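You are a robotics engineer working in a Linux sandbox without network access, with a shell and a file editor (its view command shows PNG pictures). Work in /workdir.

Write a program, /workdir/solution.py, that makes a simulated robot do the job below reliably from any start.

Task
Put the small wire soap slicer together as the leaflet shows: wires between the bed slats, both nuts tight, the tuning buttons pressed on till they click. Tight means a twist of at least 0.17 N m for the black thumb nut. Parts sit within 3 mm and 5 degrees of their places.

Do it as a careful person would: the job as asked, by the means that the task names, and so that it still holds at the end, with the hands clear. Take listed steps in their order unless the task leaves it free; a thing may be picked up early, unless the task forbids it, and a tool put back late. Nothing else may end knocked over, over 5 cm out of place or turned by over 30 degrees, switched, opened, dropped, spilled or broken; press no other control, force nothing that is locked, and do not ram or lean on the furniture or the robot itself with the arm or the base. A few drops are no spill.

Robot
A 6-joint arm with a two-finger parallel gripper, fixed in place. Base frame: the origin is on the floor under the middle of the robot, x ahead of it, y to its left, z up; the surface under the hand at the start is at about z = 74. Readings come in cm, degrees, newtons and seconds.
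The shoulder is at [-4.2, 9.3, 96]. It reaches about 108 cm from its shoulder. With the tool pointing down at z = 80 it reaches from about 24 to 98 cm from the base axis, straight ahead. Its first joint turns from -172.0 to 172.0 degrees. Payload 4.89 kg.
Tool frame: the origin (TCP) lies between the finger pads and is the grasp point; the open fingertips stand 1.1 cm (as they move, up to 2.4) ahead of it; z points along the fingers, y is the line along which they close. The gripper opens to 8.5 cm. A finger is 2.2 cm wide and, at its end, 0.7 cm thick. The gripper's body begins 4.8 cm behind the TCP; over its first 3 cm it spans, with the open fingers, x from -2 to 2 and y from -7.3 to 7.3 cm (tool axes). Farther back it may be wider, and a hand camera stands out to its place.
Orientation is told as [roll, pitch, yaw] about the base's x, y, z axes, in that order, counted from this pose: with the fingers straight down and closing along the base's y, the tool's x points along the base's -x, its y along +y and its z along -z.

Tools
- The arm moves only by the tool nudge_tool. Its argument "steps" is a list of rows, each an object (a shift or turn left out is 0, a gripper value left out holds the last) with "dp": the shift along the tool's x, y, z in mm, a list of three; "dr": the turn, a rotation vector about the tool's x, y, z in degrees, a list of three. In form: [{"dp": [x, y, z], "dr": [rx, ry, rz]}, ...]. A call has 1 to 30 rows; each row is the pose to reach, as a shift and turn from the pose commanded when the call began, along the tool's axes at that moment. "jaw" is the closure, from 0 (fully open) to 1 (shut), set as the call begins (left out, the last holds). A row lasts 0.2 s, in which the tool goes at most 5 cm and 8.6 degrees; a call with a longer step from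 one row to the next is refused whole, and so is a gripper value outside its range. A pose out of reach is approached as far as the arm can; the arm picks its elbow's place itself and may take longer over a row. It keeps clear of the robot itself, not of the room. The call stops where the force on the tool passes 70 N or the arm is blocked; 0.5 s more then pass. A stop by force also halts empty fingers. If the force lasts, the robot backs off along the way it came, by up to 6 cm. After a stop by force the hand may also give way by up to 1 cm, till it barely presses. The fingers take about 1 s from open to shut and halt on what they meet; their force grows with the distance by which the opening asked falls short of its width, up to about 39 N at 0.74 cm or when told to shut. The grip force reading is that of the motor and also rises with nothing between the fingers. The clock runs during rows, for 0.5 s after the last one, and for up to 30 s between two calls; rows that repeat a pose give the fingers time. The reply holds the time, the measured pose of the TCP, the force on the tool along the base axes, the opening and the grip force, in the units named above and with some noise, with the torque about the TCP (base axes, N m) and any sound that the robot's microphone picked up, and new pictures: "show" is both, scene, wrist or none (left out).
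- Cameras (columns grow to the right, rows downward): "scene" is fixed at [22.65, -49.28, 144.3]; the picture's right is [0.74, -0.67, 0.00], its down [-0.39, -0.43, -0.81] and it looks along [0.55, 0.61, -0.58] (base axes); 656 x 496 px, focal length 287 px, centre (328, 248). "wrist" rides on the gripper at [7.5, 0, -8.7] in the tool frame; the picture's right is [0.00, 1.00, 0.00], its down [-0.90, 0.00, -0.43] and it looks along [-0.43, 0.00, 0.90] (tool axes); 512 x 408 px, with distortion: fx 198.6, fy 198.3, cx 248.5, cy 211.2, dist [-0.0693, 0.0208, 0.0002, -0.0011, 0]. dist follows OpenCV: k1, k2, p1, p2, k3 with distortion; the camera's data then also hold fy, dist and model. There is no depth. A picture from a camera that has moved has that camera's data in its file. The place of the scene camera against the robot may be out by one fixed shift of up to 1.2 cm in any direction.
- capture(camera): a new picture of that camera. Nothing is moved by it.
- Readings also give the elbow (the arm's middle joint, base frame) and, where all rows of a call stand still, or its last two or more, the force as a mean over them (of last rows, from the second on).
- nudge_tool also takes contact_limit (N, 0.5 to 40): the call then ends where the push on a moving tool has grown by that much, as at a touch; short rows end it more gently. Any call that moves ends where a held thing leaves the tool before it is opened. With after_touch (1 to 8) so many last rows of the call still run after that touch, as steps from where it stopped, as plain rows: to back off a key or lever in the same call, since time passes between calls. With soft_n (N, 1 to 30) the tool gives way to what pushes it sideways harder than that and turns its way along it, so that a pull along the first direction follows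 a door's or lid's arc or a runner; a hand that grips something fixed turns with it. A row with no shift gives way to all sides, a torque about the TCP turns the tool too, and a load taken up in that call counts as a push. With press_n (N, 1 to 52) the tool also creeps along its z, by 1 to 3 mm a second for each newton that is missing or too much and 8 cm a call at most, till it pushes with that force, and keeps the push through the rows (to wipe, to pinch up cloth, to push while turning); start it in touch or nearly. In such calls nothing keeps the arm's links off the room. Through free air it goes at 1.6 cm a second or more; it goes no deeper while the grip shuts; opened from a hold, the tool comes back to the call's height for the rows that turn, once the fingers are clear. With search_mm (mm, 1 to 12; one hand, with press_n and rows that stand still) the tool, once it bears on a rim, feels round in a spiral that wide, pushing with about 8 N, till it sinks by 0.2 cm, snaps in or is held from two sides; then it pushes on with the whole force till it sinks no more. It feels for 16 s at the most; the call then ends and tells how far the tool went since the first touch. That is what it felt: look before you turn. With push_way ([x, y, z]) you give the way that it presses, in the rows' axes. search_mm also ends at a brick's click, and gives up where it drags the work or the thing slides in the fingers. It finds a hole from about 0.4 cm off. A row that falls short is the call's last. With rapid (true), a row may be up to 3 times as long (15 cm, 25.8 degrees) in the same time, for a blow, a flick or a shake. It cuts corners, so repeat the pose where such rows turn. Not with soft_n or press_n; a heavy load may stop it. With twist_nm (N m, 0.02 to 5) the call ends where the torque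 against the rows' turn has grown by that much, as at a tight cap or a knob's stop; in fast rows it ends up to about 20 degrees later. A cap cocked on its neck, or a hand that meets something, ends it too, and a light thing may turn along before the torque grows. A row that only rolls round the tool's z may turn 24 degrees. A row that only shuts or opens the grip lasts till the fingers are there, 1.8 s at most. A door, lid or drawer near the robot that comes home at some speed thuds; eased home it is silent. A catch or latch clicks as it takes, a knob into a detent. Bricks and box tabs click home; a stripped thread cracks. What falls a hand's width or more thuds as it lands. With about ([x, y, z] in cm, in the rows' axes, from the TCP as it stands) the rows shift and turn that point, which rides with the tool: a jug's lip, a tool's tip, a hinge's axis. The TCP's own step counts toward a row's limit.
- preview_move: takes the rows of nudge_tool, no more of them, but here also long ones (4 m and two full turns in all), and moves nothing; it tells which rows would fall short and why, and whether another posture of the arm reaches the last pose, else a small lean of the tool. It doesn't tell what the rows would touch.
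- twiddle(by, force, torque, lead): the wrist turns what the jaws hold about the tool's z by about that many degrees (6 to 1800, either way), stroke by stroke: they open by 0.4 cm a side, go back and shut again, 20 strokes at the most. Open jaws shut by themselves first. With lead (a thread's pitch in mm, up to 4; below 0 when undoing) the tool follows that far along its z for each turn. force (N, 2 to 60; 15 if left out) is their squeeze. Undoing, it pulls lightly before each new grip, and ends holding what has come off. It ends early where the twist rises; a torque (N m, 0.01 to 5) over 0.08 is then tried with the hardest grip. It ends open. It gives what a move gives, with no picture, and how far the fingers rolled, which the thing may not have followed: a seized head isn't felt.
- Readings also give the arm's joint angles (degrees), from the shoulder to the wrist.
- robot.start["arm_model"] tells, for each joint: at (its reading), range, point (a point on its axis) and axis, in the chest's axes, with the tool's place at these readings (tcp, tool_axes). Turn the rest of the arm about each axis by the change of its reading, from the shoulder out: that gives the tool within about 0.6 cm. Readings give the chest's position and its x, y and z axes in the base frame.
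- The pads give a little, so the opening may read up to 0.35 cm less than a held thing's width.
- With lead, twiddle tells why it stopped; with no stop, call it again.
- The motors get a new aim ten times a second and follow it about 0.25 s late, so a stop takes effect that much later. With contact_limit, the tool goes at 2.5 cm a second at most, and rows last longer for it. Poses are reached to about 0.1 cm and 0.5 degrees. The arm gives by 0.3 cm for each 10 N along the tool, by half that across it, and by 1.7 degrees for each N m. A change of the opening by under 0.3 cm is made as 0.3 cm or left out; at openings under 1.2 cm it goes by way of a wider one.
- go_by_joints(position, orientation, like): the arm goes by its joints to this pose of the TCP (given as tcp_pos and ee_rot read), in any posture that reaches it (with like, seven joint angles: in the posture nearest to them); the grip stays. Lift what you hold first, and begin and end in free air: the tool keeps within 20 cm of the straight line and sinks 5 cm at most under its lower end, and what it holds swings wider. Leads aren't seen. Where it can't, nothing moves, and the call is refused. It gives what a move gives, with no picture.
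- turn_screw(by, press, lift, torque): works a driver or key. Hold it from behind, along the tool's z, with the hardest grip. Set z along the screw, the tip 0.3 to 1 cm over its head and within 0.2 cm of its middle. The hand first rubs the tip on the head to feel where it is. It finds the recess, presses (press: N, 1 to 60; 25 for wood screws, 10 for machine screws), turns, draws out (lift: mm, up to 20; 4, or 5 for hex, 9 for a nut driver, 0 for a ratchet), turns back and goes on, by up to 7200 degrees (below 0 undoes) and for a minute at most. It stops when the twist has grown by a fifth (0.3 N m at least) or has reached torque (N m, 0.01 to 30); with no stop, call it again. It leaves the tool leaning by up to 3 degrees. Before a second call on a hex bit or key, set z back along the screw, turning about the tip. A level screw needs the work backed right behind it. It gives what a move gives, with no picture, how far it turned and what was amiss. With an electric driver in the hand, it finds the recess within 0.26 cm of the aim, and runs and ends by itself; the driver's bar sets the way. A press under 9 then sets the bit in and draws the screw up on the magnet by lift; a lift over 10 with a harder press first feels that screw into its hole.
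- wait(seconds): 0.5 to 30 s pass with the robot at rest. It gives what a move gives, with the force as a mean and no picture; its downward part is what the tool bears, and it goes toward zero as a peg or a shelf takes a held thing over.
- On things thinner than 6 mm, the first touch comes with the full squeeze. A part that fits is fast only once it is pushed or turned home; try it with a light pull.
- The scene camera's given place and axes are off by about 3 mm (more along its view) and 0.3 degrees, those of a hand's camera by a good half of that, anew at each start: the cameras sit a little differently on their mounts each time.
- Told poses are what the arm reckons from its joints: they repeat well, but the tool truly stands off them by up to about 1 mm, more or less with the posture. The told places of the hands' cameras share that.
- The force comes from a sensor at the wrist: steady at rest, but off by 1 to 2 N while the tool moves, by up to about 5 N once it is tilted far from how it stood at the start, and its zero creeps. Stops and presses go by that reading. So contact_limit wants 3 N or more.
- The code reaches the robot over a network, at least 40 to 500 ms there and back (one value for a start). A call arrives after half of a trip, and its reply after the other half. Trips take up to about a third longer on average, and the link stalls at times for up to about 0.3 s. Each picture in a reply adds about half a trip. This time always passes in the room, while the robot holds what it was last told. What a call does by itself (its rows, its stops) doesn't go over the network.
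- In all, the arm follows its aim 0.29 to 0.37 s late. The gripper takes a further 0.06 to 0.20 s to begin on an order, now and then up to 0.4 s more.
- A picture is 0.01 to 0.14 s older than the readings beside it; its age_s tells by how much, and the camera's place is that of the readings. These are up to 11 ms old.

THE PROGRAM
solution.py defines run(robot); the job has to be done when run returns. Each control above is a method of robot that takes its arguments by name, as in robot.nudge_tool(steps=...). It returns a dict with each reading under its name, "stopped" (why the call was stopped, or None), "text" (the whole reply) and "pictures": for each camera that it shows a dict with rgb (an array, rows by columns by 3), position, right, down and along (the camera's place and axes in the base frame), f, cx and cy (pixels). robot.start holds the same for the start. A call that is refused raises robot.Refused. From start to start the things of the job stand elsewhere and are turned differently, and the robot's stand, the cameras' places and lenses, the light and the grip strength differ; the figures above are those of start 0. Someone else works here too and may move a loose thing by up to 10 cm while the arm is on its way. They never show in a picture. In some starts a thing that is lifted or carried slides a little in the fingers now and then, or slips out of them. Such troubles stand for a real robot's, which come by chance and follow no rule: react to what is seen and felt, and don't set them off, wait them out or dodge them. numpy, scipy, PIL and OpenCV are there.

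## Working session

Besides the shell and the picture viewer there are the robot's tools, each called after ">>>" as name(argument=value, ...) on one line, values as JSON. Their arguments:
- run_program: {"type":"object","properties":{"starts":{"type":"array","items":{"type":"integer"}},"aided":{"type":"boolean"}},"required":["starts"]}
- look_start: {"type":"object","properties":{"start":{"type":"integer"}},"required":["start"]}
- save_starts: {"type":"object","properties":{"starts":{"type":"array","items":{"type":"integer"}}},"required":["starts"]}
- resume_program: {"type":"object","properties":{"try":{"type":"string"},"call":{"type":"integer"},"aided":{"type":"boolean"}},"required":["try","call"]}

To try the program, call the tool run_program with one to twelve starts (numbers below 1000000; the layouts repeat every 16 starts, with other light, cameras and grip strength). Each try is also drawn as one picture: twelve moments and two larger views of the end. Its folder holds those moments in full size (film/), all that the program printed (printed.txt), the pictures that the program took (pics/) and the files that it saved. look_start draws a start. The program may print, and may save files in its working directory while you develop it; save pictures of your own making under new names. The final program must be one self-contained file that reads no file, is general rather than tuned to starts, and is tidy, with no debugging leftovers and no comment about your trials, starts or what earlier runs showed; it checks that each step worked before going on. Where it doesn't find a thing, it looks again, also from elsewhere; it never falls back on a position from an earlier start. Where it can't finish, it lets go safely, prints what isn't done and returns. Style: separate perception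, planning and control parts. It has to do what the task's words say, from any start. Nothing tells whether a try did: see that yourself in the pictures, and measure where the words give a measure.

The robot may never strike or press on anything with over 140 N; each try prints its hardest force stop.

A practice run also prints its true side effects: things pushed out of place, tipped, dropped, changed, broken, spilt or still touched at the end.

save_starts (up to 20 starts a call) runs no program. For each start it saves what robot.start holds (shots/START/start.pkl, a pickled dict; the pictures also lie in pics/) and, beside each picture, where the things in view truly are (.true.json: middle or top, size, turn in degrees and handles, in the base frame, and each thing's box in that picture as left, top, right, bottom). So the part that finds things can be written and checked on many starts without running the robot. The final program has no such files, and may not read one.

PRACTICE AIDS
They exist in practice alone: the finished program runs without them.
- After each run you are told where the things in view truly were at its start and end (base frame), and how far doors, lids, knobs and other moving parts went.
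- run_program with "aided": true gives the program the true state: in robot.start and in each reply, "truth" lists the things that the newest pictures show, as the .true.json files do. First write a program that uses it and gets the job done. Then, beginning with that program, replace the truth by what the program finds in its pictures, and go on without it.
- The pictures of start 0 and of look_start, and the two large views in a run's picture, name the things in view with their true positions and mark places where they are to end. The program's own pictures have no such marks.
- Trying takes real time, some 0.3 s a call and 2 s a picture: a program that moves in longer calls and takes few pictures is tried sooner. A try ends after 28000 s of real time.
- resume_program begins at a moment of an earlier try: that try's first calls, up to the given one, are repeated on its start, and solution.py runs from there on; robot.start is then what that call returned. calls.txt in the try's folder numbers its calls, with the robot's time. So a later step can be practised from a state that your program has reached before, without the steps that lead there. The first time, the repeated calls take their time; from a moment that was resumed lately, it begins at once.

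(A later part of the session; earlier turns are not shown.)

```bash
cd /workdir && cat src/25_detect.py src/30_scene.py src/40_kinematics.py
```

```text
# ======================================================================================
# Perception: spotting parts anywhere on the table
# ======================================================================================

def paint_cue(rgb):
    return np.clip(tealness(rgb) / 0.08, 0.0, 1.0)


def pale_cue(rgb):
    return np.log(np.minimum(rgb[..., 0], rgb[..., 2]) + 15.0) / 0.3


def dark_cue(rgb):
    return -np.log(rgb.max(axis=-1) + 10.0) / 0.22


@dataclass
class Pattern:
    """Probes of a part's look: the cue is higher at each one's first point than at its other two."""
    cue: callable
    probes: list
    yaws: range
    cell: float


def across(xs, ys, z, way):
    """Probes over a narrow member, which is left on both sides by going this way."""
    return [[(x, y, z), np.add((x, y, z), way), np.subtract((x, y, z), way)] for x in xs for y in ys]


def versus(inside, outside):
    return [[inside, outside, outside]]


def around(inner, outer, z):
    """Probes over a round thing."""
    ways = [turn(Z, angle)[:3, 0] for angle in range(0, 360, 45)]
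    return [[radius * way + z * Z for radius in (inner, outer, -outer)] for way in ways]


def build_patterns():
    frame = across((-RAIL_X, RAIL_X), (-7.5, -1, 0, 7, 10), BED_Z, 2 * X) + across((-7, -2, 2, 7), BAR_YS, BED_Z, 2 * Y)
    arm = across((-7, -6, 6, 7), (-ARM_BAR_Y, ARM_BAR_Y), 1.6, 1.8 * Y) + across((-6, -2, 2, 6), (0,), 12.2, 1.8 * Y)
    slat = across((0.5, -0.5), (-2, 0, 2, 4.8), PLATE, 2.3 * X) + across((0,), (-5.2,), SLAT_STOP_Z - 0.3, 2.0 * X)
    strap = across((0,), (-1.7, -0.6, 0.6, 1.7), PLATE, 1.25 * X)
    board, leaflet = [], []
    for side in SIDES:
        frame += versus((side * RAIL_X, -8, BED_Z), (side * RAIL_X, -9.8, PAD_Z))
        frame += versus((side * RAIL_X, 10, BLOCK_Z), (side * RAIL_X, 12.5, BED_Z))
        arm += versus((side * 10.1, -ARM_BAR_Y, 1.5), (side * 10.3, ARM_BAR_Y, 1.2))
        arm += versus((side * PITCH / 2, ARM_BAR_Y, 1.6), (side * PITCH / 2, -ARM_BAR_Y, 2.4))
        arm += across((side * 8.4,), (-4, 4), 11.0, 1.6 * Y + 1.6 * side * X)
        slat += versus((side * 0.6, 4.8, PLATE), (side * 0.6, 6.4, PLATE))
        strap += versus((0, side * 1.7, PLATE), (0, side * 4.1, PLATE))
        strap += versus((0, side * 1.7, PLATE), (0, side * 2.6, PLATE))
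        for along in (-10, -5, 0, 5, 10):
            board += versus((side * 11.2, along * 1.2, 0.4), (side * 13.0, along * 1.2, 0.4))
            board += versus((along, side * 13.2, 0.4), (along, side * 15.0, 0.4))
        for z in (2, 6, 10):
            y = (LEAFLET_FOOT + LEAFLET_RIDGE[1]) * z / LEAFLET_RIDGE[2] - LEAFLET_FOOT
            leaflet += versus((side * 20, y, z), (side * 22.5, y, z))
        for x in (2, 8, 14, 19):
            leaflet += versus((side * x, 0.8 - LEAFLET_FOOT, 2), (side * x, -1.2 - LEAFLET_FOOT, 0))
    return {"frame": Pattern(paint_cue, frame, range(0, 360, 5), 0.5),
            "arm": Pattern(paint_cue, arm, range(0, 360, 5), 0.5),
            "slat": Pattern(pale_cue, slat, range(0, 360, 6), 0.3),
            "strap": Pattern(pale_cue, strap, range(0, 180, 8), 0.25),
            "nut": Pattern(dark_cue, around(1.0, 2.3, 0.6) + around(0.1, 0.7, KNOB_HEIGHT), range(1), 0.2),
            "button": Pattern(dark_cue, around(0.6, 1.7, 0.5), range(1), 0.2),
            "board": Pattern(lambda rgb: dark_cue(rgb) / 2, board, range(0, 180, 3), 0.5),
            "leaflet": Pattern(pale_cue, leaflet, range(0, 360, 3), 0.6)}


PATTERNS = build_patterns()


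def level_map(views, cues, xs, ys, height):
    """The pictures' cue projected onto a level plane; NaN where no picture shows it."""
    points = np.stack([*np.meshgrid(xs, ys, indexing="ij"), np.full((len(xs), len(ys)), height)], axis=-1)
    total, weights = 0.0, 0.0
    for view, cue in zip(views, cues):
        pixels, rays = view.project(points), points - view.eye
        weight = view.read(view.clear, pixels) * (rays @ view.camera[:3, 2] > 1) / (rays ** 2).sum(axis=-1) ** 2
        total, weights = total + weight * view.read(cue, pixels), weights + weight
    return (total / np.where(weights > 0, weights, np.nan)).astype(np.float32)


def spot(views, kind, level, centre, radius):
    """Rough poses, best first and each with its score, of what looks like such a part lying on this level."""
    pattern = PATTERNS[kind]
    probes, cell = np.array(pattern.probes, float), pattern.cell
    margin = math.ceil(np.linalg.norm(probes[..., :2], axis=-1).max() / cell) + 1
    size = 2 * math.ceil(radius / cell) + 1
    xs, ys = (middle + cell * (np.arange(size + 2 * margin) - size // 2 - margin) for middle in centre[:2])
    cues = [pattern.cue(view.smooth).astype(np.float32) for view in views]
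    maps = {z: level_map(views, cues, xs, ys, level + z) for z in np.unique(probes[..., 2])}
    best, best_yaw = np.zeros((size, size), np.float32), np.zeros((size, size))
    for yaw in pattern.yaws:
        corners = np.rint(apply(turn(Z, yaw), probes)[..., :2] / cell).astype(int) + margin
        score = np.zeros_like(best)
        for probe, corner in zip(probes, corners):
            inside, first, second = (maps[z][i:i + size, j:j + size] for z, (i, j) in zip(probe[:, 2], corner))
            score += np.minimum(np.fmax(inside - np.fmax(first, second), 0.0), 1.0)
        score = cv2.GaussianBlur(score / len(probes), (0, 0), 0.8)
        best_yaw[score > best] = yaw
        best = np.maximum(best, score)
    peaks = np.argwhere((best == ndimage.maximum_filter(best, 2 * round(1.0 / cell) + 1)) & (best > 0.2))
    peaks = sorted(peaks, key=lambda peak: -best[tuple(peak)])
    return [(upright(xs[i + margin], ys[j + margin], level, best_yaw[i, j]), float(best[i, j])) for i, j in peaks]


# ======================================================================================
# Perception: what is where on the table
# ======================================================================================

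NOMINAL_LEVEL = 74.0
LOOSE = (1.0, 1.0, 0.5, 8.0, 3.0, 10.0)         # play of a part that may lie askew
HALF_LENGTHS = {"slat": 5.55, "strap": 3.5}
FIXTURES = ("frame", "board", "leaflet")


@dataclass(eq=False)
class Thing:
    kind: str
    pose: np.ndarray
    seat: np.ndarray = None       # its pose on the frame, once it has been put there

    @property
    def position(self):
        return self.pose[:3, 3]

    @property
    def solids(self):
        return [solid.moved(self.pose) for solid in SHAPES[self.kind]]

    @property
    def points(self):
        return apply(self.pose, body(self.kind)[1])

    def distance(self, points, limit):
        """Least distance of the points from this thing, up to the limit."""
        solids, own = body(self.kind)
        local = apply(inverse(self.pose), points)
        near = ((local > own.min(axis=0) - limit) & (local < own.max(axis=0) + limit)).all(axis=1)
        return min(limit, solids.distance(local[near]).min()) if near.any() else limit


class Scene:
    """The table and the things on it, as last seen."""

    def __init__(self):
        self.level, self.outline, self.things = NOMINAL_LEVEL, None, []

    def all(self, kind):
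        return [thing for thing in self.things if thing.kind == kind]

    def loose(self, kind):
        return [thing for thing in self.all(kind) if thing.seat is None]

    @property
    def frame(self):
        return self.all("frame")[0]

    def missing(self):
        return [kind for kind, count in COUNTS.items() if len(self.all(kind)) < count]

    def move_frame(self, pose):
        self.frame.pose = pose
        for thing in self.things:
            if thing.seat is not None:
                thing.pose = pose @ thing.seat

    def solids(self, without=()):
        """What can hide a part from the camera."""
        return [solid for thing in self.things if thing not in without and thing.kind != "board"
                for solid in thing.solids]

    def clearance(self, points, without=(), limit=2.0):
        """Least distance of the points from the things, up to the limit."""
        return min([thing.distance(points, limit) for thing in self.things if thing not in without], default=limit)

    def on_table(self, point, margin=0.0):
        return self.outline is None or cv2.pointPolygonTest(self.outline, tuple(map(float, point[:2])), True) > margin

    def board_depth(self, points):
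        """For each point, how far inside a board's outline it is; negative beside the boards."""
        half = SHAPES["board"][0].half[:2]
        return np.max([(half - np.abs(apply(inverse(board.pose), points)[:, :2])).min(axis=1)
                       for board in self.all("board")] + [np.full(len(points), -99.0)], axis=0)

    def rest(self, kind, pose):
        """How a part at this spot lies on the table, on a board or across its edge, and the play of that."""
        flat = upright(*pose[:2, 3], self.level, bearing(pose[:3, 0]))
        if kind in FIXTURES:
            return flat, LEVEL
        ys = np.linspace(-1, 1, 29) * HALF_LENGTHS.get(kind, 0.5)
        depths = self.board_depth(apply(flat, ys[:, None] * Y))
        middle = depths[len(ys) // 2]
        if middle > 0:
            return shift(z=BOARD_THICKNESS) @ flat, LEVEL if middle > 1.0 else LOOSE
        if depths.max() < 0:
            return flat, LEVEL if depths.max() < -0.8 else LOOSE
        edge = min(ys[depths >= 0], key=abs)
        low = -np.sign(edge) * ys[-1]
        tilt = math.degrees(math.asin(np.clip(BOARD_THICKNESS / (edge - low), -0.3, 0.3)))
        return flat @ shift(y=low) @ turn(X, tilt) @ shift(y=-low), LOOSE

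    def trace_table(self, views):
        """The table's outline: the hull of what has the colour of the frame's surroundings."""
        cell = 0.5
        xs, ys = (middle + np.arange(-70, 70, cell) for middle in self.frame.position[:2])
        hue = level_map(views, [np.log((view.smooth[..., 0] + 10) / (view.smooth[..., 2] + 10)) for view in views],
                        xs, ys, self.level)
        near = np.hypot(*np.meshgrid(xs - xs.mean(), ys - ys.mean())) < 15
        wood = np.nanpercentile(hue[near], 70)
        labels, _ = ndimage.label(ndimage.binary_opening(np.abs(hue - wood) < 0.4 * abs(wood), iterations=2))
        sizes = np.bincount(labels.ravel())
        cells = np.argwhere((labels > 0) & (sizes[labels] > 0.1 * sizes[1:].max()))
        self.outline = cv2.convexHull(np.column_stack([xs[cells[:, 0]], ys[cells[:, 1]]]).astype(np.float32))

    def overlaps(self, thing):
        """Whether a thing would take up room that a known one holds."""
        boards = self.all("board")
        if thing.kind == "board":
            return any(gap(thing.pose, board.pose)[0] < 20 for board in boards)
        return self.clearance(thing.points, boards, 0.1) < -0.3

    def identify(self, views, kinds, centre, radius):
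        """Add those missing things of these kinds that the pictures show around the centre."""
        others, found = self.solids(), []
        for kind in set(kinds) & set(self.missing()):
            level = self.level + (0 if kind in FIXTURES else BOARD_THICKNESS)
            tries = 2 * (COUNTS[kind] - len(self.all(kind))) + (1 if kind in FIXTURES else 4)
            for pose, score in spot(views, kind, level, centre, radius):
                guess, play = self.rest(kind, pose)
                if tries and self.on_table(pose[:3, 3]) and not self.overlaps(Thing(kind, guess)):
                    if any(len(visible_edges(view, Thing(kind, guess).solids, others).points) > 8 for view in views):
                        tries -= 1
                        fit = fit_part(views, SHAPES[kind], guess, play, others, search=5)
                        support = fit.support * fit.count / (fit.count + 8)
                        if support > 0.5:
                            found.append((support + 0.5 * score, Thing(kind, fit.pose)))
        for _, thing in sorted(found, key=lambda item: -item[0]):
            if thing.kind in self.missing() and not self.overlaps(thing):
                self.things.append(thing)

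    def refresh(self, thing, views, without=()):
        """Refine a loose thing's pose in close pictures. Returns False if it is not where it was."""
        guess, play = self.rest(thing.kind, thing.pose)
        if play is LOOSE:
            guess = thing.pose
        fit = fit_part(views, SHAPES[thing.kind], guess, play, self.solids([thing, *without]))
        if fit.support < 0.42:
            return False
        thing.pose = fit.pose
        return True

    def measure_frame(self, views, by="frame"):
        """Refine the frame's pose, and with it all that is mounted, by its own edges or by the arm's."""
        thing = self.all(by)[0]
        seat = np.eye(4) if thing.seat is None else thing.seat
        guess = self.rest("frame", self.frame.pose)[0] @ seat
        fit = fit_part(views, SHAPES[by], guess, (0.5, 0.5, 0.04, 0.05, 0.05, 3.0), self.solids([thing]))
        if fit.support > 0.5:
            self.move_frame(fit.pose @ inverse(seat))
        return fit.support > 0.5

    def find_moved_frame(self, views):
        """Find the frame, with what is mounted on it, near where it was."""
        start, fits = self.frame.pose, []
        for pose, _ in spot(views, "frame", self.level, start[:3, 3], 14)[:5] + [(start, 0)]:
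            self.move_frame(pose)
            fits.append(fit_part(views, SHAPES["frame"], pose, LEVEL, self.solids([self.frame]), search=10))
        best = max(fits, key=lambda fit: fit.support)
        self.move_frame(best.pose if best.support > 0.6 else start)
        return best.support > 0.6

    def is_seated(self, thing, views):
        """Whether the pictures show a part at its seat."""
        fit = fit_part(views, SHAPES[thing.kind], thing.pose, (0.3, 0.3, 0.3, 2, 2, 2), self.solids([thing]))
        distance, angle = gap(thing.pose, fit.pose)
        return fit.support > 0.5 and distance < 0.35 and angle < 3.0


# ======================================================================================
# Planning: what the arm can reach, and paths between poses
# ======================================================================================

POINTING_DOWN = turn(Y, 180)


def hand_pose(position, yaw, pitch=0.0):
    """The hand pointing down with its camera facing the heading yaw, then tipped forward."""
    return upright(*position, yaw) @ turn(Y, -pitch) @ POINTING_DOWN


class Kinematics:
    """Closed-form postures of the six-joint arm, elbow up and wrist above the tool."""
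    ROLL_LIMIT = 165.0

    def __init__(self, start):
        model = start["arm_model"]
        points, axes = np.array(model["point"], float), np.array(model["axis"], float)
        chest, across = np.array(start["chest position"], float), axes[1]

        def span(first, second):
            return np.linalg.norm(np.cross(second - first, across))

        self.base = chest + points[0] * (1, 1, 0) + points[1] * Z
        self.upper, self.fore = span(points[1], points[3]), span(points[3], points[4])
        wrist = points[5] + axes[5] * ((points[6] - points[5]) @ axes[5])
        self.offset = (wrist - points[0]) @ across
        self.link = span(points[4], wrist)
        self.hand = np.linalg.norm(np.array(model["tcp"]) - wrist)

    def posture(self, tool):
        """The first joint's angle, the last joint's angle, and the reach (cm) to spare."""
        wrist = tool[:3, 3] - self.hand * tool[:3, 2] - self.base
        radius = max(math.hypot(wrist[0], wrist[1]), self.offset + 1.0)
        pan = bearing(wrist) - math.degrees(math.asin(self.offset / radius))
        across = turn(Z, pan)[:3, 1]
        outward = unit(np.cross(tool[:3, 2], across))
        stretch = np.linalg.norm(np.cross(wrist - self.link * outward, across))
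        roll = math.degrees(math.atan2(outward @ tool[:3, 1], -outward @ tool[:3, 0]))
        return pan, roll, min(self.upper + self.fore - 0.25 - stretch, stretch - 22.0)

    def spare(self, tool):
        """Reach to spare (cm); negative where the pose is out of reach or the last joint at its end."""
        _, roll, reach = self.posture(tool)
        return reach if abs(roll) <= self.ROLL_LIMIT else -abs(roll) / 10

    def between(self, first, second, share):
        """A pose on the way from first to second, along which the last joint never wraps round."""
        tilts, yaws = [], []
        for pose in (first, second):
            axis = np.cross(-Z, pose[:3, 2])
            tilts.append(unit(axis) * math.degrees(math.atan2(np.linalg.norm(axis), -pose[2, 2])))
            yaw = bearing((turn(-tilts[-1]) @ pose)[:3, 0] * -1)
            pan, roll, _ = self.posture(pose)
            yaws.append(pan - roll + wrap(yaw - pan + roll))
        position, tilt, yaw = ((1 - share) * a + share * b for a, b in ((first[:3, 3], second[:3, 3]), tilts, yaws))
        return shift(*position) @ turn(tilt) @ turn(Z, yaw) @ POINTING_DOWN

    def path(self, first, second, speed=4.4, spin=7.5):
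        """Poses for one row each (speed in cm, spin in degrees a row), easing in and out."""
        samples = [self.between(first, second, share) for share in np.linspace(0, 1, 9)]
        angle = sum(gap(a, b)[1] for a, b in zip(samples, samples[1:]))
        rows = max(gap(first, second)[0] / speed, angle / spin)
        weights = np.ones(max(1, math.ceil(rows + (1 if rows > 0.3 else 0))))
        weights[[0, -1]] = 0.5
        return [self.between(first, second, share) for share in np.cumsum(weights) / weights.sum()]
```

```bash
cd /workdir && cat src/50_planner.py src/60_hand.py dev/dbg.py dev/sum.py dev/lib.py dev/build.py
```

```text
@dataclass
class Handling:
    """How one kind of part is gripped and brought to its seat."""
    grips: list                # poses of the hand in the part's frame
    spins: range               # turns about its z that leave the part as it was
    width: float
    opening: float             # of the fingers on the way in and out
    hover: float               # height over the seat from which the part goes straight down
    tolerance: float           # how much too high it may bear and still count as entered
    key: tuple = (0, 0, 0)     # the middle of what has to meet the seat
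    pivot: float = 2.3         # the point on the tool's z about which a grip may lean


ANY_WAY = range(0, 360, 15)
HANDLING = {
    "slat": Handling([hand_pose((0, -5.2, 3.95), yaw) for yaw in (0, 180)], range(1), 0.68, 2.4, 2.0, 0.3),
    "arm": Handling([hand_pose((0, 0, 12.4), yaw) for yaw in (0, 180)], range(1), 1.58, 4.0, 3.4, 0.4, pivot=0.75),
    "strap": Handling([hand_pose((0, 2.3, 2.6), yaw) for yaw in (90, 270)], range(0, 360, 180), 1.58, 2.6, 2.4, 0.3),
    "nut": Handling([hand_pose((0, 0, 2.7), 0)], ANY_WAY, 2.44, 3.3, 2.0, 0.75),
    "button": Handling([hand_pose((0, 0, 2.75), 0)], ANY_WAY, 1.78, 2.7, 2.1, 0.45)}
FRAME_GRIPS = [hand_pose((0, y, 3.0), yaw) for y in BAR_YS[::-1] for yaw in (0, 180)]
FRAME_OPENING = 3.8
REACH_MARGIN, EASY_REACH = 0.3, 1.0


class Unreachable(Exception):
    """No free way or grip exists for what was asked."""


def raised(pose, height):
    return shift(z=height) @ pose


def backed(pose, distance):
    """The hand drawn back along its fingers."""
    return pose @ shift(z=-distance)


def squared(in_hand, grip, pivot):
    """A part's pose in the hand once the pads have centred it and turned it square to themselves."""
    slip = shift(z=-pivot) @ in_hand @ grip @ shift(z=pivot)
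    kept = shift(slip[0, 3], 0, slip[2, 3]) @ turn(Y, rotation_vector(slip)[1])
    return shift(z=pivot) @ kept @ shift(z=-pivot) @ inverse(grip)


class Planner:
    """Chooses grips, viewpoints and free ways in the scene."""

    def __init__(self, kinematics, scene):
        self.kinematics, self.scene = kinematics, scene

    def outward(self, pose):
        return unit((pose[:3, 3] - self.kinematics.base) * (1, 1, 0))

    def reach(self, pose):
        return self.kinematics.posture(pose)[2]

    def drawn_in(self, pose):
        """The pose, moved toward the robot till it is within reach."""
        for _ in range(60):
            if self.reach(pose) > REACH_MARGIN:
                break
            pose = shift(*-0.5 * self.outward(pose)) @ pose
        return pose

    def leaned(self, pose, pivot):
        """The pose, leaned toward the robot about a point on its z till it is within reach, and the angle."""
        centre, axis = apply(pose, pivot * Z), np.cross(self.outward(pose), Z)
        for angle in range(25):
            leaning = shift(*centre) @ turn(axis, angle) @ shift(*-centre) @ pose
            if self.reach(leaning) > REACH_MARGIN:
                break
        return leaning, angle

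    def room(self, pose, opening, without=(), limit=0.45):
        """Clearance of the hand at this pose, apart from what is right under the fingertips."""
        return self.scene.clearance(apply(raised(pose, 0.35), hand_points(opening)), without, limit)

    def awkwardness(self, pose, opening, without):
        if self.kinematics.spare(pose) < 0:
            return math.inf
        return abs(self.kinematics.posture(pose)[1]) / 60 + 40 * (0.45 - self.room(pose, opening, without))

    def transfer(self, thing, seat, any_spin=True):
        """The best way to take a part to its seat: the pick pose, the grip and the seat turned to suit."""
        handling = HANDLING[thing.kind]
        options = []
        for grip in handling.grips:
            picks, places = [], []
            for spin in handling.spins:
                pick, angle = self.leaned(thing.pose @ turn(Z, spin) @ grip, handling.pivot)
                picks.append((angle + self.awkwardness(pick, handling.opening, [thing]), spin, pick))
            for spin in handling.spins if any_spin else (0,):
                place = self.scene.frame.pose @ seat @ turn(Z, spin) @ grip
                places.append((self.awkwardness(place, handling.opening, [thing]), spin))
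            pick, place = min(picks, key=lambda option: option[0]), min(places)
            options.append((pick[0] + place[0], pick[2], pick[1], grip, seat @ turn(Z, place[1])))
        cost, *choice = min(options, key=lambda option: option[0])
        if cost > 60:
            raise Unreachable(f"no free grip on a {thing.kind}")
        return choice

    def stroke(self, seat, without):
        """The headings (on the frame) between which the hand can turn a nut clockwise."""
        handling, step, longest = HANDLING["nut"], 6, 102
        poses = {yaw: self.scene.frame.pose @ seat @ turn(Z, yaw) @ handling.grips[0] for yaw in range(0, 360, step)}
        rolls = {yaw: self.kinematics.posture(pose)[1] for yaw, pose in poses.items()}
        rooms = {yaw: self.room(pose, handling.opening, without, 0.6) if abs(rolls[yaw]) < 155 else -1.0
                 for yaw, pose in poses.items()}
        options = []
        for first, span in itertools.product(poses, range(36, longest + 1, step)):
            yaws = [yaw % 360 for yaw in range(first, first - span - 1, -step)]
            room = min(rooms[yaw] for yaw in yaws)
            if room > 0.45:
                options.append((span + 60 * room - max(abs(rolls[yaw]) for yaw in yaws) / 6, first, first - span))
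        if not options:
            raise Unreachable("no room to turn a nut")
        return max(options)[1:]

    def slack(self, way, points, without):
        """By how much these points of the tool keep more than the needed distance from things on a way."""
        def clearance(pose):
            return self.scene.clearance(apply(pose, points), without, 1.5)

        ends = [(pose, clearance(pose) - 0.15) for pose in (way[0], way[-1])]
        least = math.inf
        for first, second in zip(way, way[1:]):
            for pose in self.kinematics.path(first, second, 1.5, 8.0):
                needed = min(1.4, *(room + 0.2 * math.hypot(*(pose - end)[:2, 3]) for end, room in ends))
                least = min(least, clearance(pose) - needed)
                if least < -0.8:
                    return least
        return least

    def route(self, start, goal, points, without=()):
        """The lowest way up, across and down on which these points of the tool keep clear of everything."""
        lowest, tried = max(start[2, 3], goal[2, 3]), []
        for height in np.arange(lowest, max(lowest, self.scene.level + 36) + 1, 2.0):
            corners = [raised(pose, height - pose[2, 3]) for pose in (start, goal)]
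            choices = [[pose] if self.reach(pose) > REACH_MARGIN else [self.drawn_in(pose), self.leaned(pose, 0)[0]]
                       for pose in corners]
            for vias in itertools.product(*choices):
                if min(self.kinematics.spare(pose) for pose in vias) >= 0:
                    tried.append((self.slack([start, *vias, goal], points, without), [*vias, goal]))
                    if tried[-1][0] >= 0:
                        return tried[-1][1]
        slack, way = max(tried, key=lambda option: option[0], default=(-math.inf, None))
        if slack < -0.6:
            raise Unreachable("no free way")
        return way

    def lookout(self, point, height, swing=0.0):
        """A pose from which the wrist camera sees a point, with the hand swung about the vertical."""
        pose = hand_pose((*point[:2], self.scene.level + height), 0)
        return self.drawn_in(pose @ turn(Z, self.kinematics.posture(pose)[1] * -1 - swing))

    def least_reach(self, frame_pose):
        """The reach to spare at the worst of the seats, with the frame at this pose."""
        return min(self.reach(raised(frame_pose @ seat @ HANDLING[kind].grips[0], HANDLING[kind].hover))
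                   for kind, seats in SEATS.items() for seat in seats if kind != "strap")

    def nearer_frame_pose(self):
        """The least move of the frame that brings all its seats within easy reach."""
        frame = self.scene.frame
        inward = -self.outward(frame.pose)
        moves = itertools.product(np.arange(0, 12.1, 0.75), np.arange(-4, 4.1, 1.0), range(-25, 26, 5))
        for depth, side, angle in sorted(moves, key=lambda m: max(math.hypot(*m[:2]) / 4.5, 1) + math.hypot(*m[:2]) / 9
                                         + abs(m[2]) / 60):
            pose = shift(*depth * inward + side * np.cross(Z, inward)) @ frame.pose @ turn(Z, angle)
            if self.least_reach(pose) > EASY_REACH + 0.4:
                steps = [Thing("frame", blend(frame.pose, pose, share)).points for share in (1.0, 0.75, 0.5, 0.25)]
                if (all(self.scene.clearance(points, [frame], 1.0) > (0.3 if k else 0.9) for k, points in enumerate(steps))
                        and all(self.scene.on_table(point, 1.0) for point in steps[0][::20])):
                    return pose
        raise Unreachable("no room to draw the frame nearer")


# ======================================================================================
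# Control: the hand
# ======================================================================================

class Hand:
    """Moves the tool to poses in the base frame and keeps the latest readings."""

    def __init__(self, robot):
        self.robot, self.reading = robot, robot.start
        self.kinematics = Kinematics(robot.start)
        self.aim, self.aim_known = self.pose, True
        self.mount = np.eye(4)
        self.sounds = []

    @property
    def pose(self):
        pose = shift(*self.reading["tcp_pos"])
        pose[:3, :3] = Rotation.from_euler("xyz", self.reading["ee_rot"], degrees=True).as_matrix()
        return pose @ POINTING_DOWN

    @property
    def opening(self):
        return float(np.clip(self.reading["width"], 0.0, FULL_OPENING))

    @property
    def force(self):
        return np.array(self.reading.get("mean force", self.reading["ft_force"]), float)

    def take(self, reading):
        self.reading = reading
        self.sounds += [line for line in reading["text"].splitlines() if line.startswith("heard")]

    def follow(self, poses, opening=None, **options):
        """Go through the poses, one row each. Returns why the robot stopped early, or None."""
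        if opening is not None:
            options["jaw"] = float(np.clip(1 - opening / FULL_OPENING, 0.0, 1.0))
        if not self.aim_known:
            self.jump(self.aim)
        while poses:
            back = inverse(self.aim)
            count = next((k for k, pose in enumerate(poses[:30]) if gap(self.aim, pose)[1] > 150), 30)
            steps = [back @ pose for pose in poses[:count]]
            self.take(self.robot.nudge_tool(
                steps=[{"dp": (10 * step[:3, 3]).tolist(), "dr": rotation_vector(step).tolist()} for step in steps],
                **options))
            self.aim, poses = poses[len(steps) - 1], poses[count:]
            distance, angle = gap(self.aim, self.pose)
            stopped = self.reading["stopped"] or ("fell short" if distance > 3.5 or angle > 6.0 else None)
            if stopped or "press_n" in options:
                self.aim, self.aim_known = self.pose, False
                return stopped
        return None

    def move(self, *goals, speed=4.4, **options):
        """Go straight from goal to goal."""
        poses = [self.aim]
        for goal in goals:
            poses += self.kinematics.path(poses[-1], goal, speed)
        return self.follow(poses[1:], **options)

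    def jump(self, goal):
        """Go by the joints to a pose nearby, after which the commanded pose is known exactly."""
        angles = Rotation.from_matrix((goal @ POINTING_DOWN)[:3, :3]).as_euler("xyz", degrees=True)
        self.take(self.robot.go_by_joints(position=goal[:3, 3].tolist(), orientation=angles.tolist(),
                                          like=list(self.reading["joint angles"])))
        self.aim, self.aim_known = self.pose if self.reading["stopped"] else goal, True

    def rest(self, rows=2, **options):
        return self.follow([self.aim] * rows, **options)

    def look(self):
        self.rest(1, show="wrist")
        return View(self.reading["pictures"]["wrist"], self.pose, self.opening, self.mount)


import pickle as _pk
np.set_printoptions(precision=3,suppress=True,linewidth=160)
def show(p): return '[%.2f %.2f %.2f|%.1f %.1f]'%(*p[:3,3],bearing(p[:3,0]),lean(p))
_look=Hand.look; _n=[0]
def _look2(self,*a,**k):
    v=_look(self,*a,**k); _n[0]+=1
    pic=dict(self.reading['pictures']['wrist']); pic['rgb']=np.asarray(pic['rgb'],np.uint8)
    _pk.dump(dict(pic=pic,tool=v.tool,opening=v.opening,mount=v.mount,truth=self.reading.get('truth'),t=self.reading['t']),open('v%03d.pkl'%_n[0],'wb')); v.n=_n[0]
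    return v
Hand.look=_look2
def truths(r):
    T={}
    for t in r['truth']:
        k={'slicer frame':'frame','four wire arm':'arm','bed slat':'slat','bearing strap':'strap','black thumb nut':'nut','tuning button':'button'}.get(t['name'])
        if k: T.setdefault(k,[]).append(upright(*t['centre'][:2],t['foot_top_z'][0],t['yaw']))
    return T
def resumed(robot,n):
    st=_pk.load(open('/workdir/shots/%d/start.pkl'%(n%16),'rb'))
    print('keys',list(robot.start))
    robot.start.setdefault('arm_model',st['arm_model']); return st
_std=('t:','tcp_pos','ee_rot','ft_force','wrist_torque','width','grasp_force','joint angles','elbow','chest','joints allow','mean force')
def _extra(h): return [l[:140] for l in h.reading['text'].split('\n') if l.strip() and not l.startswith(_std)]
_log=open('log.txt','w')
def log(*a): print(*a,file=_log,flush=True)
_calls=[0]
class _Proxy:
    def __init__(s,r): s._r=r; s.start=r.start; s.Refused=r.Refused
    def __getattr__(s,k):
        f=getattr(s._r,k)
        def g(**kw):
            r=f(**kw); _calls[0]+=1
            ex=[l[:160] for l in r['text'].split('\n') if l.strip() and not l.startswith(_std) and 'pics/' not in l]
            log('    #%d %.0fs %s%s %s z%.2f F%s Tz%.2f w%.2f g%.0f %s'%(_calls[0],r['t'],k[:5],len(kw.get('steps',[])) or '',{a:(round(b,2) if isinstance(b,float) else b) for a,b in kw.items() if a not in('steps','position','orientation','like')} or '',r['tcp_pos'][2]-74,np.round(r.get('mean force',r['ft_force']),1),r['wrist_torque'][2],r['width'],r['grasp_force'],ex or ''))
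            return r
        return g
_fit=fit_part
def fit_part(views,shape,guess,*a,**k):
    f=_fit(views,shape,guess,*a,**k)
    if k.get('search',8)!=5: log('  fit',[n for n in SHAPES if SHAPES[n] is shape],[getattr(v,'n',0) for v in views],twist_between(guess,f.pose).round(2),'s%.2f n%d'%(f.support,f.count),show(f.pose))
    return f
def _wrap(cls,name):
    f=getattr(cls,name)
    def g(self,*a,**k):
        d=[x.kind+show(x.pose) if isinstance(x,Thing) else show(x) if isinstance(x,np.ndarray) and x.shape==(4,4) else x for x in a if isinstance(x,(Thing,np.ndarray,str))]
        log('>',name,*d)
        try: r=f(self,*a,**k)
        except Exception as e:
            log('!',name,repr(e)); raise
        if name=='lower_onto' and self.held: log('<',name,round(r,2),twist_between(self.scene.frame.pose@a[0],self.held.pose).round(2))
        elif name=='survey':
            log('mount',twist_between(np.eye(4),self.hand.mount).round(2),'missing',self.scene.missing())
            for t in self.scene.things: log('   ',t.kind,show(t.pose))
        elif r is not None and not isinstance(r,(np.ndarray,list)): log('<',name,r)
        return r
    setattr(cls,name,g)
if 'Assembly' in globals():
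    for _m in ('survey','search','pick','lower_onto','release','mount','put_back','find_frame_again','screw_down','tighten','press_button','install','draw_frame_nearer','recover'):
        if hasattr(Assembly,_m): _wrap(Assembly,_m)
    _run=run
    def run(robot): _run(_Proxy(robot))
import sys,re,glob
for d in sorted(sum((glob.glob('/workdir/runs/%s*'%a) for a in sys.argv[1:]),[])):
    L=open(d+'/log.txt').read().split('\n'); out=[d.split('/')[-1]]; kind=''; lo=[]
    for i,l in enumerate(L):
        if l.startswith('mount'): out.append(l)
        elif l.startswith('> install'):
            k=l.split()[2]
            if k!=kind: out.append('\n '+k); kind=k
            out.append('|')
        elif l.startswith('< lower_onto'):
            v=re.findall(r'-?\d+\.?\d*',l); out.append('%s(%d,%d)'%(v[0],round(float(v[1])*100),round(float(v[2])*100)))
        elif l.startswith('< tighten'): out.append('T'+l.split()[2])
        elif l.startswith('< press_button'): out.append('click' if 'True' in l else 'NOCLICK')
        elif l.startswith(('> search','> put_back','> find_frame','> draw','> recover')): out.append(l.split()[1].upper())
        elif l.startswith('!') and not L[i-1].startswith('!'): out.append(l[:90])
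        elif 'heard' in l and 'snap' not in l: out.append(l[l.index('heard'):][:30])
        elif l.startswith('  fit'):
            s=float(re.search(r' s(\d\.\d+)',l)[1])
            if s<0.6: out.append('low:%s%s=%.2f'%(l.split("'")[1],re.search(r"\] \[([\d, ]+)\]",l)[1],s))
    print(' '.join(out))
import glob,pickle,sys,json,os,time
sys.path.insert(0,'/workdir/dev')
from mont import mont
for _f in sorted(glob.glob('/workdir/src/*.py')): exec(compile(open(_f).read(),_f,'exec'))
np.set_printoptions(precision=3,suppress=True,linewidth=160)
def tool_of(r):
    T=shift(*r['tcp_pos']); T[:3,:3]=Rotation.from_euler('xyz',r['ee_rot'],degrees=True).as_matrix()@np.diag([-1.,1,-1]); return T
def old_view(f,opening=8.5):
    r=pickle.load(open(f,'rb')); v=View(r['pictures']['wrist'],np.eye(4),opening); v.tool=v.told@inverse(LENS); return v
def draw(view,items,scale=3,crop=None,mask=False,gain=1.0,others=()):
    im=np.clip(view.rgb[...,::-1]*gain,0,255).astype(np.uint8)
    if mask: im[view.clear<.5]=(im[view.clear<.5]*.6+[0,0,90]).astype(np.uint8)
    im=cv2.resize(im,None,fx=scale,fy=scale,interpolation=cv2.INTER_CUBIC)
    P=[]
    for shape,pose in items:
        e=visible_edges(view,[s.moved(pose) for s in shape],others)
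        if not len(e.points): continue
        m,w=match_edges(view,e,1.5)
        for p,mm,ww in zip(e.pixels,m,w):
            q=(p+.5)*scale-.5; P.append(q)
            cv2.circle(im,(int(q[0]*16),int(q[1]*16)),16,(0,0,255) if ww>.5 and abs(mm)<1 else (255,0,0),-1,cv2.LINE_AA,4)
    if crop=='auto' and P:
        P=np.array(P); lo=np.maximum(P.min(0)-12*scale,0).astype(int); hi=(P.max(0)+12*scale).astype(int); im=im[lo[1]:hi[1],lo[0]:hi[0]]
    elif crop and crop!='auto': im=im[crop[1]*scale:crop[3]*scale,crop[0]*scale:crop[2]*scale]
    return im
def show(p): return '[%.3f %.3f %.3f | yaw %.2f lean %.2f]'%(*p[:3,3],bearing(p[:3,0]),lean(p))
def lv(f):
    r=pickle.load(open(f,'rb')); v=View(r['pic'],r['tool'],r['opening'],r['mount']); v.truth=r['truth']; v.t=r['t']; return v
NAMES={'slicer frame':'frame','four wire arm':'arm','bed slat':'slat','bearing strap':'strap','black thumb nut':'nut','tuning button':'button','slicer arm board':'board','slicer parts board':'board','soap slicer leaflet':'leaflet'}
def tr(views):
    T={}
    for v in views:
        for t in v.truth or []:
            if t['name'] in NAMES: T[(NAMES[t['name']],tuple(np.round(t['centre'][:2])))]=upright(*t['centre'][:2],t['foot_top_z'][0],t['yaw'])
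    R={}
    for (k,_),p in T.items(): R.setdefault(k,[]).append(p)
    return R
def survey(n): return [lv(f) for f in sorted(glob.glob('/workdir/runs/0[12][09]_start%d/v*.pkl'%n))]
import glob,sys
src=''.join(open(f).read() for f in sorted(glob.glob('/workdir/src/*.py')))
for extra in sys.argv[1:]: src+='\n\n'+open(extra).read()
open('/workdir/solution.py','w').write(src.rstrip()+'\n')
compile(src,'solution.py','exec')
```

```bash
cd /workdir && grep -n "install nut" runs/022_start32/log.txt; awk '/install nut/{c++} c>=1' runs/022_start32/log.txt | cut -c1-220 | awk 'NR<=24 || NR>=62' | head -130
```

```text
256:> install nut [-10.40 9.90 4.90|0.0 0.0]
347:> install nut [10.40 9.90 4.90|0.0 0.0]
> install nut [-10.40 9.90 4.90|0.0 0.0]
> mount nut[61.98 22.92 74.40|0.0 0.0] [-10.40 9.90 4.90|0.0 0.0]
> pick nut[61.98 22.92 74.40|0.0 0.0] [-10.40 9.90 4.90|-18.0 0.0]
    #139 344s nudge12 {'jaw': 0.61} z7.57 F[ 0.3 -0.1  0. ] Tz-0.03 w3.28 g0 
    #140 345s nudge1 {'show': 'wrist'} z7.57 F[ 0.2 -0.2 -0.1] Tz-0.04 w3.28 g0 
  fit ['nut'] [34] [ 0.    0.03 -0.   -0.    0.   -0.01] s0.85 n65 [61.98 22.95 74.40|0.0 0.0]
    #141 347s nudge3  z5.10 F[ 0.3 -0.1  0.2] Tz-0.02 w3.28 g0 
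    #142 349s nudge5 {'contact_limit': 6} z3.11 F[0.2 0.1 1. ] Tz-0.01 w3.28 g0 
    #143 351s nudge3 {'jaw': 1.0} z3.20 F[ 0.  -0.1  2. ] Tz-0.02 w2.49 g31 
    #144 353s nudge3  z5.57 F[ 0.3 -0.1 -0.8] Tz-0.01 w2.49 g31 
> lower_onto [-10.40 9.90 4.90|-18.0 0.0]
    #145 359s nudge24  z9.29 F[ 0.2 -0.5 -0.2] Tz0.00 w2.49 g31 
    #146 360s nudge1 {'show': 'wrist'} z9.31 F[ 0.2 -0.3 -0.2] Tz0.00 w2.49 g31 
  fit ['nut'] [35] [-0.07  0.08  0.05 -0.11  0.18  0.  ] s0.98 n41 [58.91 31.96 80.56|143.9 0.2]
  fit ['frame'] [35] [ 0.02  0.09  0.02 -0.    0.   -0.38] s0.80 n70 [52.06 44.57 73.62|161.6 0.0]
    #147 362s go_by  z9.00 F[ 0.2 -0.1 -0.2] Tz-0.01 w2.49 g31 
    #148 364s nudge8 {'contact_limit': 5} z7.84 F[ 0.4 -0.1  0.1] Tz0.00 w2.49 g31 ["stopped in row 7: the force on the tool changed by as much as was asked; the commanded pose now lies on the row's line, as far along as
< lower_onto 0.57 [ 0.01  0.05  0.57 -0.11  0.18  0.27]
> screw_down [-10.40 9.90 4.90|-0.0 0.0]
    #149 365s go_by  z7.84 F[ 0.1  0.  -0.1] Tz0.00 w2.49 g31 
    #150 368s nudge8  z7.81 F[-3.   2.7  0.2] Tz0.00 w2.49 g31 
    #151 369s nudge1  z7.81 F[-2.   2.7 -4.6] Tz0.00 w2.49 g31 
    #152 370s nudge1  z7.81 F[-2.9  2.5  0.3] Tz-0.01 w2.49 g31 
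    #153 374s nudge15 {'jaw': 0.61} z7.81 F[ 0.4 -0.2 -0.3] Tz-0.02 w3.37 g0 
    #191 529s nudge15 {'jaw': 0.61} z7.42 F[ 0.3  0.2 -0.1] Tz-0.02 w3.37 g0 
    #192 533s nudge10 {'twist_nm': 0.1, 'jaw': 1.0} z7.40 F[ 0.5 -0.3 -0.1] Tz0.01 w2.49 g31 
    #193 537s nudge15 {'jaw': 0.61} z7.41 F[ 0.5 -0.2  0. ] Tz-0.02 w3.37 g0 
    #194 541s nudge10 {'twist_nm': 0.1, 'jaw': 1.0} z7.40 F[-2.5 -0.8  0.5] Tz0.01 w2.49 g31 
    #195 546s nudge15 {'jaw': 0.61} z7.33 F[ 0.5 -0.3 -0.1] Tz0.00 w3.37 g0 
    #196 549s nudge10 {'twist_nm': 0.1, 'jaw': 1.0} z7.33 F[-3.5 -0.1 -0.3] Tz0.02 w2.49 g31 
    #197 553s nudge15 {'jaw': 0.61} z7.32 F[ 0.5 -0.1 -0.1] Tz0.00 w3.37 g0 
    #198 557s nudge10 {'twist_nm': 0.1, 'jaw': 1.0} z7.30 F[ 0.8 -0.4 -0.5] Tz-0.12 w2.49 g30 ['stopped in row 10: the torque grew by the amount asked; the commanded pose is now the measured one']
    #199 558s go_by  z7.30 F[ 0.5 -0.1 -0.2] Tz0.02 w2.49 g30 
    #200 562s nudge15 {'jaw': 0.61} z7.22 F[ 0.3  0.5 -0.1] Tz-0.01 w3.37 g0 
> tighten
    #201 564s nudge3 {'jaw': 1.0} z7.25 F[0.4 0.6 0.7] Tz0.00 w2.49 g31 
    #202 566s nudge1  z7.25 F[ 0.5  0.  -0.4] Tz0.18 w2.49 g32 
    #203 567s nudge1  z7.25 F[-0.6 -0.6  0.9] Tz0.08 w2.49 g31 
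    #204 568s nudge1  z7.25 F[ 0.3 -0.5 -0.3] Tz0.11 w2.44 g30 
    #205 569s nudge1  z7.25 F[ 0.7  0.2 -0.2] Tz0.13 w2.44 g30 
    #206 571s nudge1  z7.25 F[ 0.8 -0.3 -0.2] Tz0.18 w2.44 g31 
    #207 572s nudge1  z7.25 F[-0.5 -0.1  0.5] Tz0.20 w2.44 g31 
    #208 573s nudge1  z7.25 F[ 0.2 -0.7 -0.4] Tz0.21 w2.40 g31 
    #209 574s nudge1  z7.25 F[ 0.7 -0.1 -0.4] Tz0.25 w2.40 g31 
    #210 576s nudge1  z7.25 F[ 0.5 -0.2  0. ] Tz0.26 w2.40 g30 
    #211 577s nudge1  z7.25 F[ 0.6 -0.1  0.1] Tz0.31 w2.40 g31 
    #212 578s nudge1  z7.25 F[ 1.  -0.2 -0.2] Tz0.30 w2.40 g31 
< tighten 0.3
> release
    #213 580s nudge3 {'jaw': 0.61} z7.25 F[ 0.3 -0.2 -0.1] Tz0.00 w3.32 g0 
    #214 581s nudge3  z10.71 F[ 0.3  0.  -0.5] Tz-0.01 w3.32 g0 
    #215 583s nudge1 {'show': 'wrist'} z10.68 F[ 0.3 -0.  -0.5] Tz-0.01 w3.32 g0 
  fit ['frame'] [36] [ 0.28 -0.16  0.    0.   -0.    0.73] s1.00 n6 [51.84 44.81 73.61|162.4 0.0]
  fit ['nut'] [36] [-0.21  0.32 -0.01  0.37  0.37 -0.  ] s0.97 n65 [58.73 31.85 78.50|144.4 0.5]
> install nut [10.40 9.90 4.90|0.0 0.0]
> mount nut[73.98 10.88 74.40|0.0 0.0] [10.40 9.90 4.90|0.0 0.0]
> pick nut[73.98 10.88 74.40|0.0 0.0] [10.40 9.90 4.90|-72.0 0.0]
    #216 588s nudge20 {'jaw': 0.61} z7.63 F[0.4 0.2 0.3] Tz0.01 w3.32 g0 
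    #217 590s nudge1 {'show': 'wrist'} z7.65 F[0.4 0.  0.1] Tz0.01 w3.32 g0 
  fit ['nut'] [37] [ 0.02  0.06  0.    0.    0.   -0.  ] s0.86 n65 [74.01 10.94 74.40|0.0 0.0]
    #218 591s nudge3  z5.15 F[0.3 0.4 0.1] Tz0.01 w3.32 g0 
    #219 594s nudge5 {'contact_limit': 6} z3.12 F[ 0.8 -0.2  0.5] Tz0.00 w3.32 g0 
    #220 596s nudge3 {'jaw': 1.0} z3.21 F[ 0.4 -1.   2.1] Tz0.01 w2.40 g31 
    #221 597s nudge3  z5.56 F[ 0.1  0.1 -0.3] Tz-0.02 w2.40 g30 
> lower_onto [10.40 9.90 4.90|-72.0 0.0]
    #222 602s nudge17  z9.34 F[ 0.7 -0.4  0. ] Tz-0.03 w2.40 g31 
    #223 603s nudge1 {'show': 'wrist'} z9.33 F[ 0.6 -0.2  0.1] Tz-0.02 w2.40 g31 
  fit ['nut'] [38] [-0.1  -0.01  0.04  0.01  0.22  0.  ] s1.00 n39 [38.93 38.43 80.56|90.2 0.0]
  fit ['frame'] [38] [-0.31 -0.05 -0.01  0.01 -0.01 -0.84] s0.94 n78 [52.15 44.76 73.59|161.5 0.0]
    #224 604s go_by  z8.94 F[-0.1  0.1  0.1] Tz0.01 w2.40 g31 
    #225 607s nudge8 {'contact_limit': 5} z7.94 F[0.4 0.  0.3] Tz0.01 w2.40 g31 ["stopped in row 6: the force on the tool changed by as much as was asked; the commanded pose now lies on the row's line, as far along as th
< lower_onto 0.68 [-0.   -0.04  0.68 -0.    0.02  0.17]
> screw_down [10.40 9.90 4.90|0.0 0.0]
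    #226 608s go_by  z7.94 F[ 0.5 -0.2  0.2] Tz0.00 w2.40 g31 
    #227 610s nudge8  z7.97 F[0.4 0.4 2.7] Tz0.00 w2.40 g31 
    #228 612s nudge1  z8.04 F[ 0.2  0.3 -0.2] Tz0.00 w2.40 g30 
    #229 613s nudge1  z7.96 F[-0.2 -0.1  2.4] Tz-0.01 w2.40 g31 
    #230 617s nudge15 {'jaw': 0.61} z7.75 F[-0.1  0.1  0.2] Tz0.00 w3.32 g0 
    #231 622s nudge10 {'twist_nm': 0.1, 'jaw': 1.0} z7.96 F[ 1.4 -0.6  5.1] Tz0.02 w0.00 g24 
! screw_down Mishap('the nut is not on its stud')
! mount Mishap('the nut is not on its stud')
> mount nut[39.22 38.70 79.19|-0.4 0.2] [10.40 9.90 4.90|0.0 0.0]
> pick nut[39.22 38.70 79.19|-0.4 0.2] [10.40 9.90 4.90|-72.0 0.0]
    #232 625s nudge10 {'jaw': 0.61} z12.41 F[ 0.2 -0.1 -0.1] Tz-0.02 w3.28 g0 
    #233 626s nudge1 {'show': 'wrist'} z12.41 F[ 0.2 -0.1 -0.3] Tz-0.02 w3.28 g0 
  fit ['nut'] [39] [0. 0. 0. 0. 0. 0.] s0.00 n0 [39.22 38.70 73.60|-0.4 0.0]
! pick Mishap('a nut is not where it was')
! mount Mishap('a nut is not where it was')
> search nut
    #234 630s nudge12 {'jaw': 0.0} z19.65 F[ 0.3 -0.2  0.1] Tz0.00 w8.51 g0 
    #235 631s nudge1 {'show': 'wrist'} z19.65 F[ 0.3  0.  -0. ] Tz0.00 w8.51 g0 
    #236 636s nudge17 {'jaw': 0.0} z19.62 F[ 0.3  0.2 -0.2] Tz0.00 w8.51 g0 
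    #237 637s nudge1 {'show': 'wrist'} z19.62 F[ 0.4  0.1 -0.2] Tz0.00 w8.51 g0 
    #238 642s nudge20 {'jaw': 0.0} z19.60 F[ 0.1  0.3 -0.1] Tz-0.01 w8.47 g0 
    #239 644s nudge1 {'show': 'wrist'} z19.61 F[-0.   0.1 -0.1] Tz-0.01 w8.47 g0 
    #240 648s nudge17 {'jaw': 0.0} z19.64 F[ 0.4 -0.1 -0.3] Tz0.00 w8.51 g0 
    #241 650s nudge1 {'show': 'wrist'} z19.64 F[ 0.3 -0.1 -0.2] Tz-0.01 w8.51 g0 
    #242 655s nudge18 {'jaw': 0.0} z19.61 F[ 0.2 -0.1 -0.6] Tz0.00 w8.51 g0 
    #243 656s nudge1 {'show': 'wrist'} z19.60 F[ 0.2 -0.2 -0.5] Tz0.00 w8.47 g0 
    #244 661s nudge17 {'jaw': 0.0} z19.61 F[ 0.6 -0.1  0. ] Tz0.00 w8.51 g0 
    #245 662s nudge1 {'show': 'wrist'} z19.61 F[ 0.6 -0.2 -0.1] Tz-0.01 w8.51 g0 
    #246 668s nudge20 {'jaw': 0.0} z19.63 F[ 0.1  0.  -0.4] Tz-0.01 w8.47 g0 
    #247 669s nudge1 {'show': 'wrist'} z19.63 F[-0.   0.1 -0.3] Tz-0.01 w8.47 g0 
    #248 673s nudge17 {'jaw': 0.0} z19.65 F[ 0.   0.  -0.2] Tz-0.01 w8.51 g0 
    #249 675s nudge1 {'show': 'wrist'} z19.64 F[ 0.2 -0.2 -0.2] Tz-0.01 w8.51 g0 
    #250 677s nudge6  z29.61 F[ 0.6 -0.1 -0.3] Tz0.00 w8.51 g0 
    #251 681s nudge11 {'jaw': 0.0} z29.60 F[ 0.  -0.3 -0.1] Tz-0.03 w8.47 g0 
    #252 682s nudge1 {'show': 'wrist'} z29.61 F[ 0.  -0.3 -0.1] Tz-0.01 w8.47 g0 
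    #253 684s nudge7 {'jaw': 0.0} z29.56 F[ 0.2 -0.5 -0.5] Tz-0.01 w8.47 g0 
    #254 686s nudge1 {'show': 'wrist'} z29.57 F[ 0.3 -0.7 -0.4] Tz-0.01 w8.47 g0 
    #255 688s nudge7 {'jaw': 0.0} z29.56 F[ 0.5 -0.3 -0.1] Tz-0.02 w8.47 g0 
    #256 690s nudge1 {'show': 'wrist'} z29.58 F[ 0.6 -0.3 -0. ] Tz-0.02 w8.51 g0 
    #257 692s nudge7 {'jaw': 0.0} z29.61 F[ 0.5 -0.2 -0.5] Tz0.00 w8.47 g0 
    #258 694s nudge1 {'show': 'wrist'} z29.61 F[ 0.4 -0.2 -0.5] Tz0.01 w8.47 g0 
    #259 696s nudge7 {'jaw': 0.0} z29.62 F[ 0.1  0.  -0.6] Tz-0.01 w8.47 g0 
    #260 697s nudge1 {'show': 'wrist'} z29.64 F[ 0.5 -0.3 -0.2] Tz-0.02 w8.47 g0 
> mount nut[42.13 39.44 73.61|0.0 0.0] [10.40 9.90 4.90|0.0 0.0]
> pick nut[42.13 39.44 73.61|0.0 0.0] [10.40 9.90 4.90|-72.0 0.0]
    #261 706s nudge21 {'jaw': 0.61} z13.45 F[-0.5 -1.8  3.1] Tz0.01 w3.32 g0 ['stops so far: 1, the hardest at 70 N', 'stopped in row 21: the force on the tool passed its limit at 70 N (the readings are from after the st
    #262 707s go_by  z13.46 F[ 0.  -1.9  0.9] Tz-0.02 w3.32 g0 ['stops so far: 1, the hardest at 70 N']
    #263 709s nudge3  z16.49 F[ 0.5 -0.7 -0.5] Tz-0.02 w3.32 g0 ['stops so far: 1, the hardest at 70 N']
! pick Mishap('stopped on the way: stopped in row 21: the force on the tool passed its limit at 70 N (the readings are from after the stop); the commanded pose is now the measured one')
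! mount Mishap('stopped on the way: stopped in row 21: the force on the tool passed its limit at 70 N (the readings are from after the stop); the commanded pose is now the measured one')
> mount nut[42.13 39.44 73.61|0.0 0.0] [10.40 9.90 4.90|0.0 0.0]
> pick nut[42.13 39.44 73.61|0.0 0.0] [10.40 9.90 4.90|-72.0 0.0]
    #264 711s nudge6 {'jaw': 0.61} z10.87 F[ -0.5 -10.8  -2.6] Tz-0.02 w3.23 g0 ['stops so far: 2, the hardest at 141 N', 'stopped in row 6: the force on the tool passed its limit at 141 N (the readings are from after th
    #265 713s go_by  z10.91 F[-0.1 -2.8  1.9] Tz0.03 w3.37 g0 ['stops so far: 2, the hardest at 141 N']
    #266 714s nudge3  z13.88 F[ 0.1 -0.5 -0.2] Tz-0.02 w3.32 g0 ['stops so far: 2, the hardest at 141 N']
! pick Mishap('stopped on the way: stopped in row 6: the force on the tool passed its limit at 141 N (the readings are from after the stop); the commanded pose is now the measured one')
! mount Mishap('stopped on the way: stopped in row 6: the force on the tool passed its limit at 141 N (the readings are from after the stop); the commanded pose is now the measured one')
```

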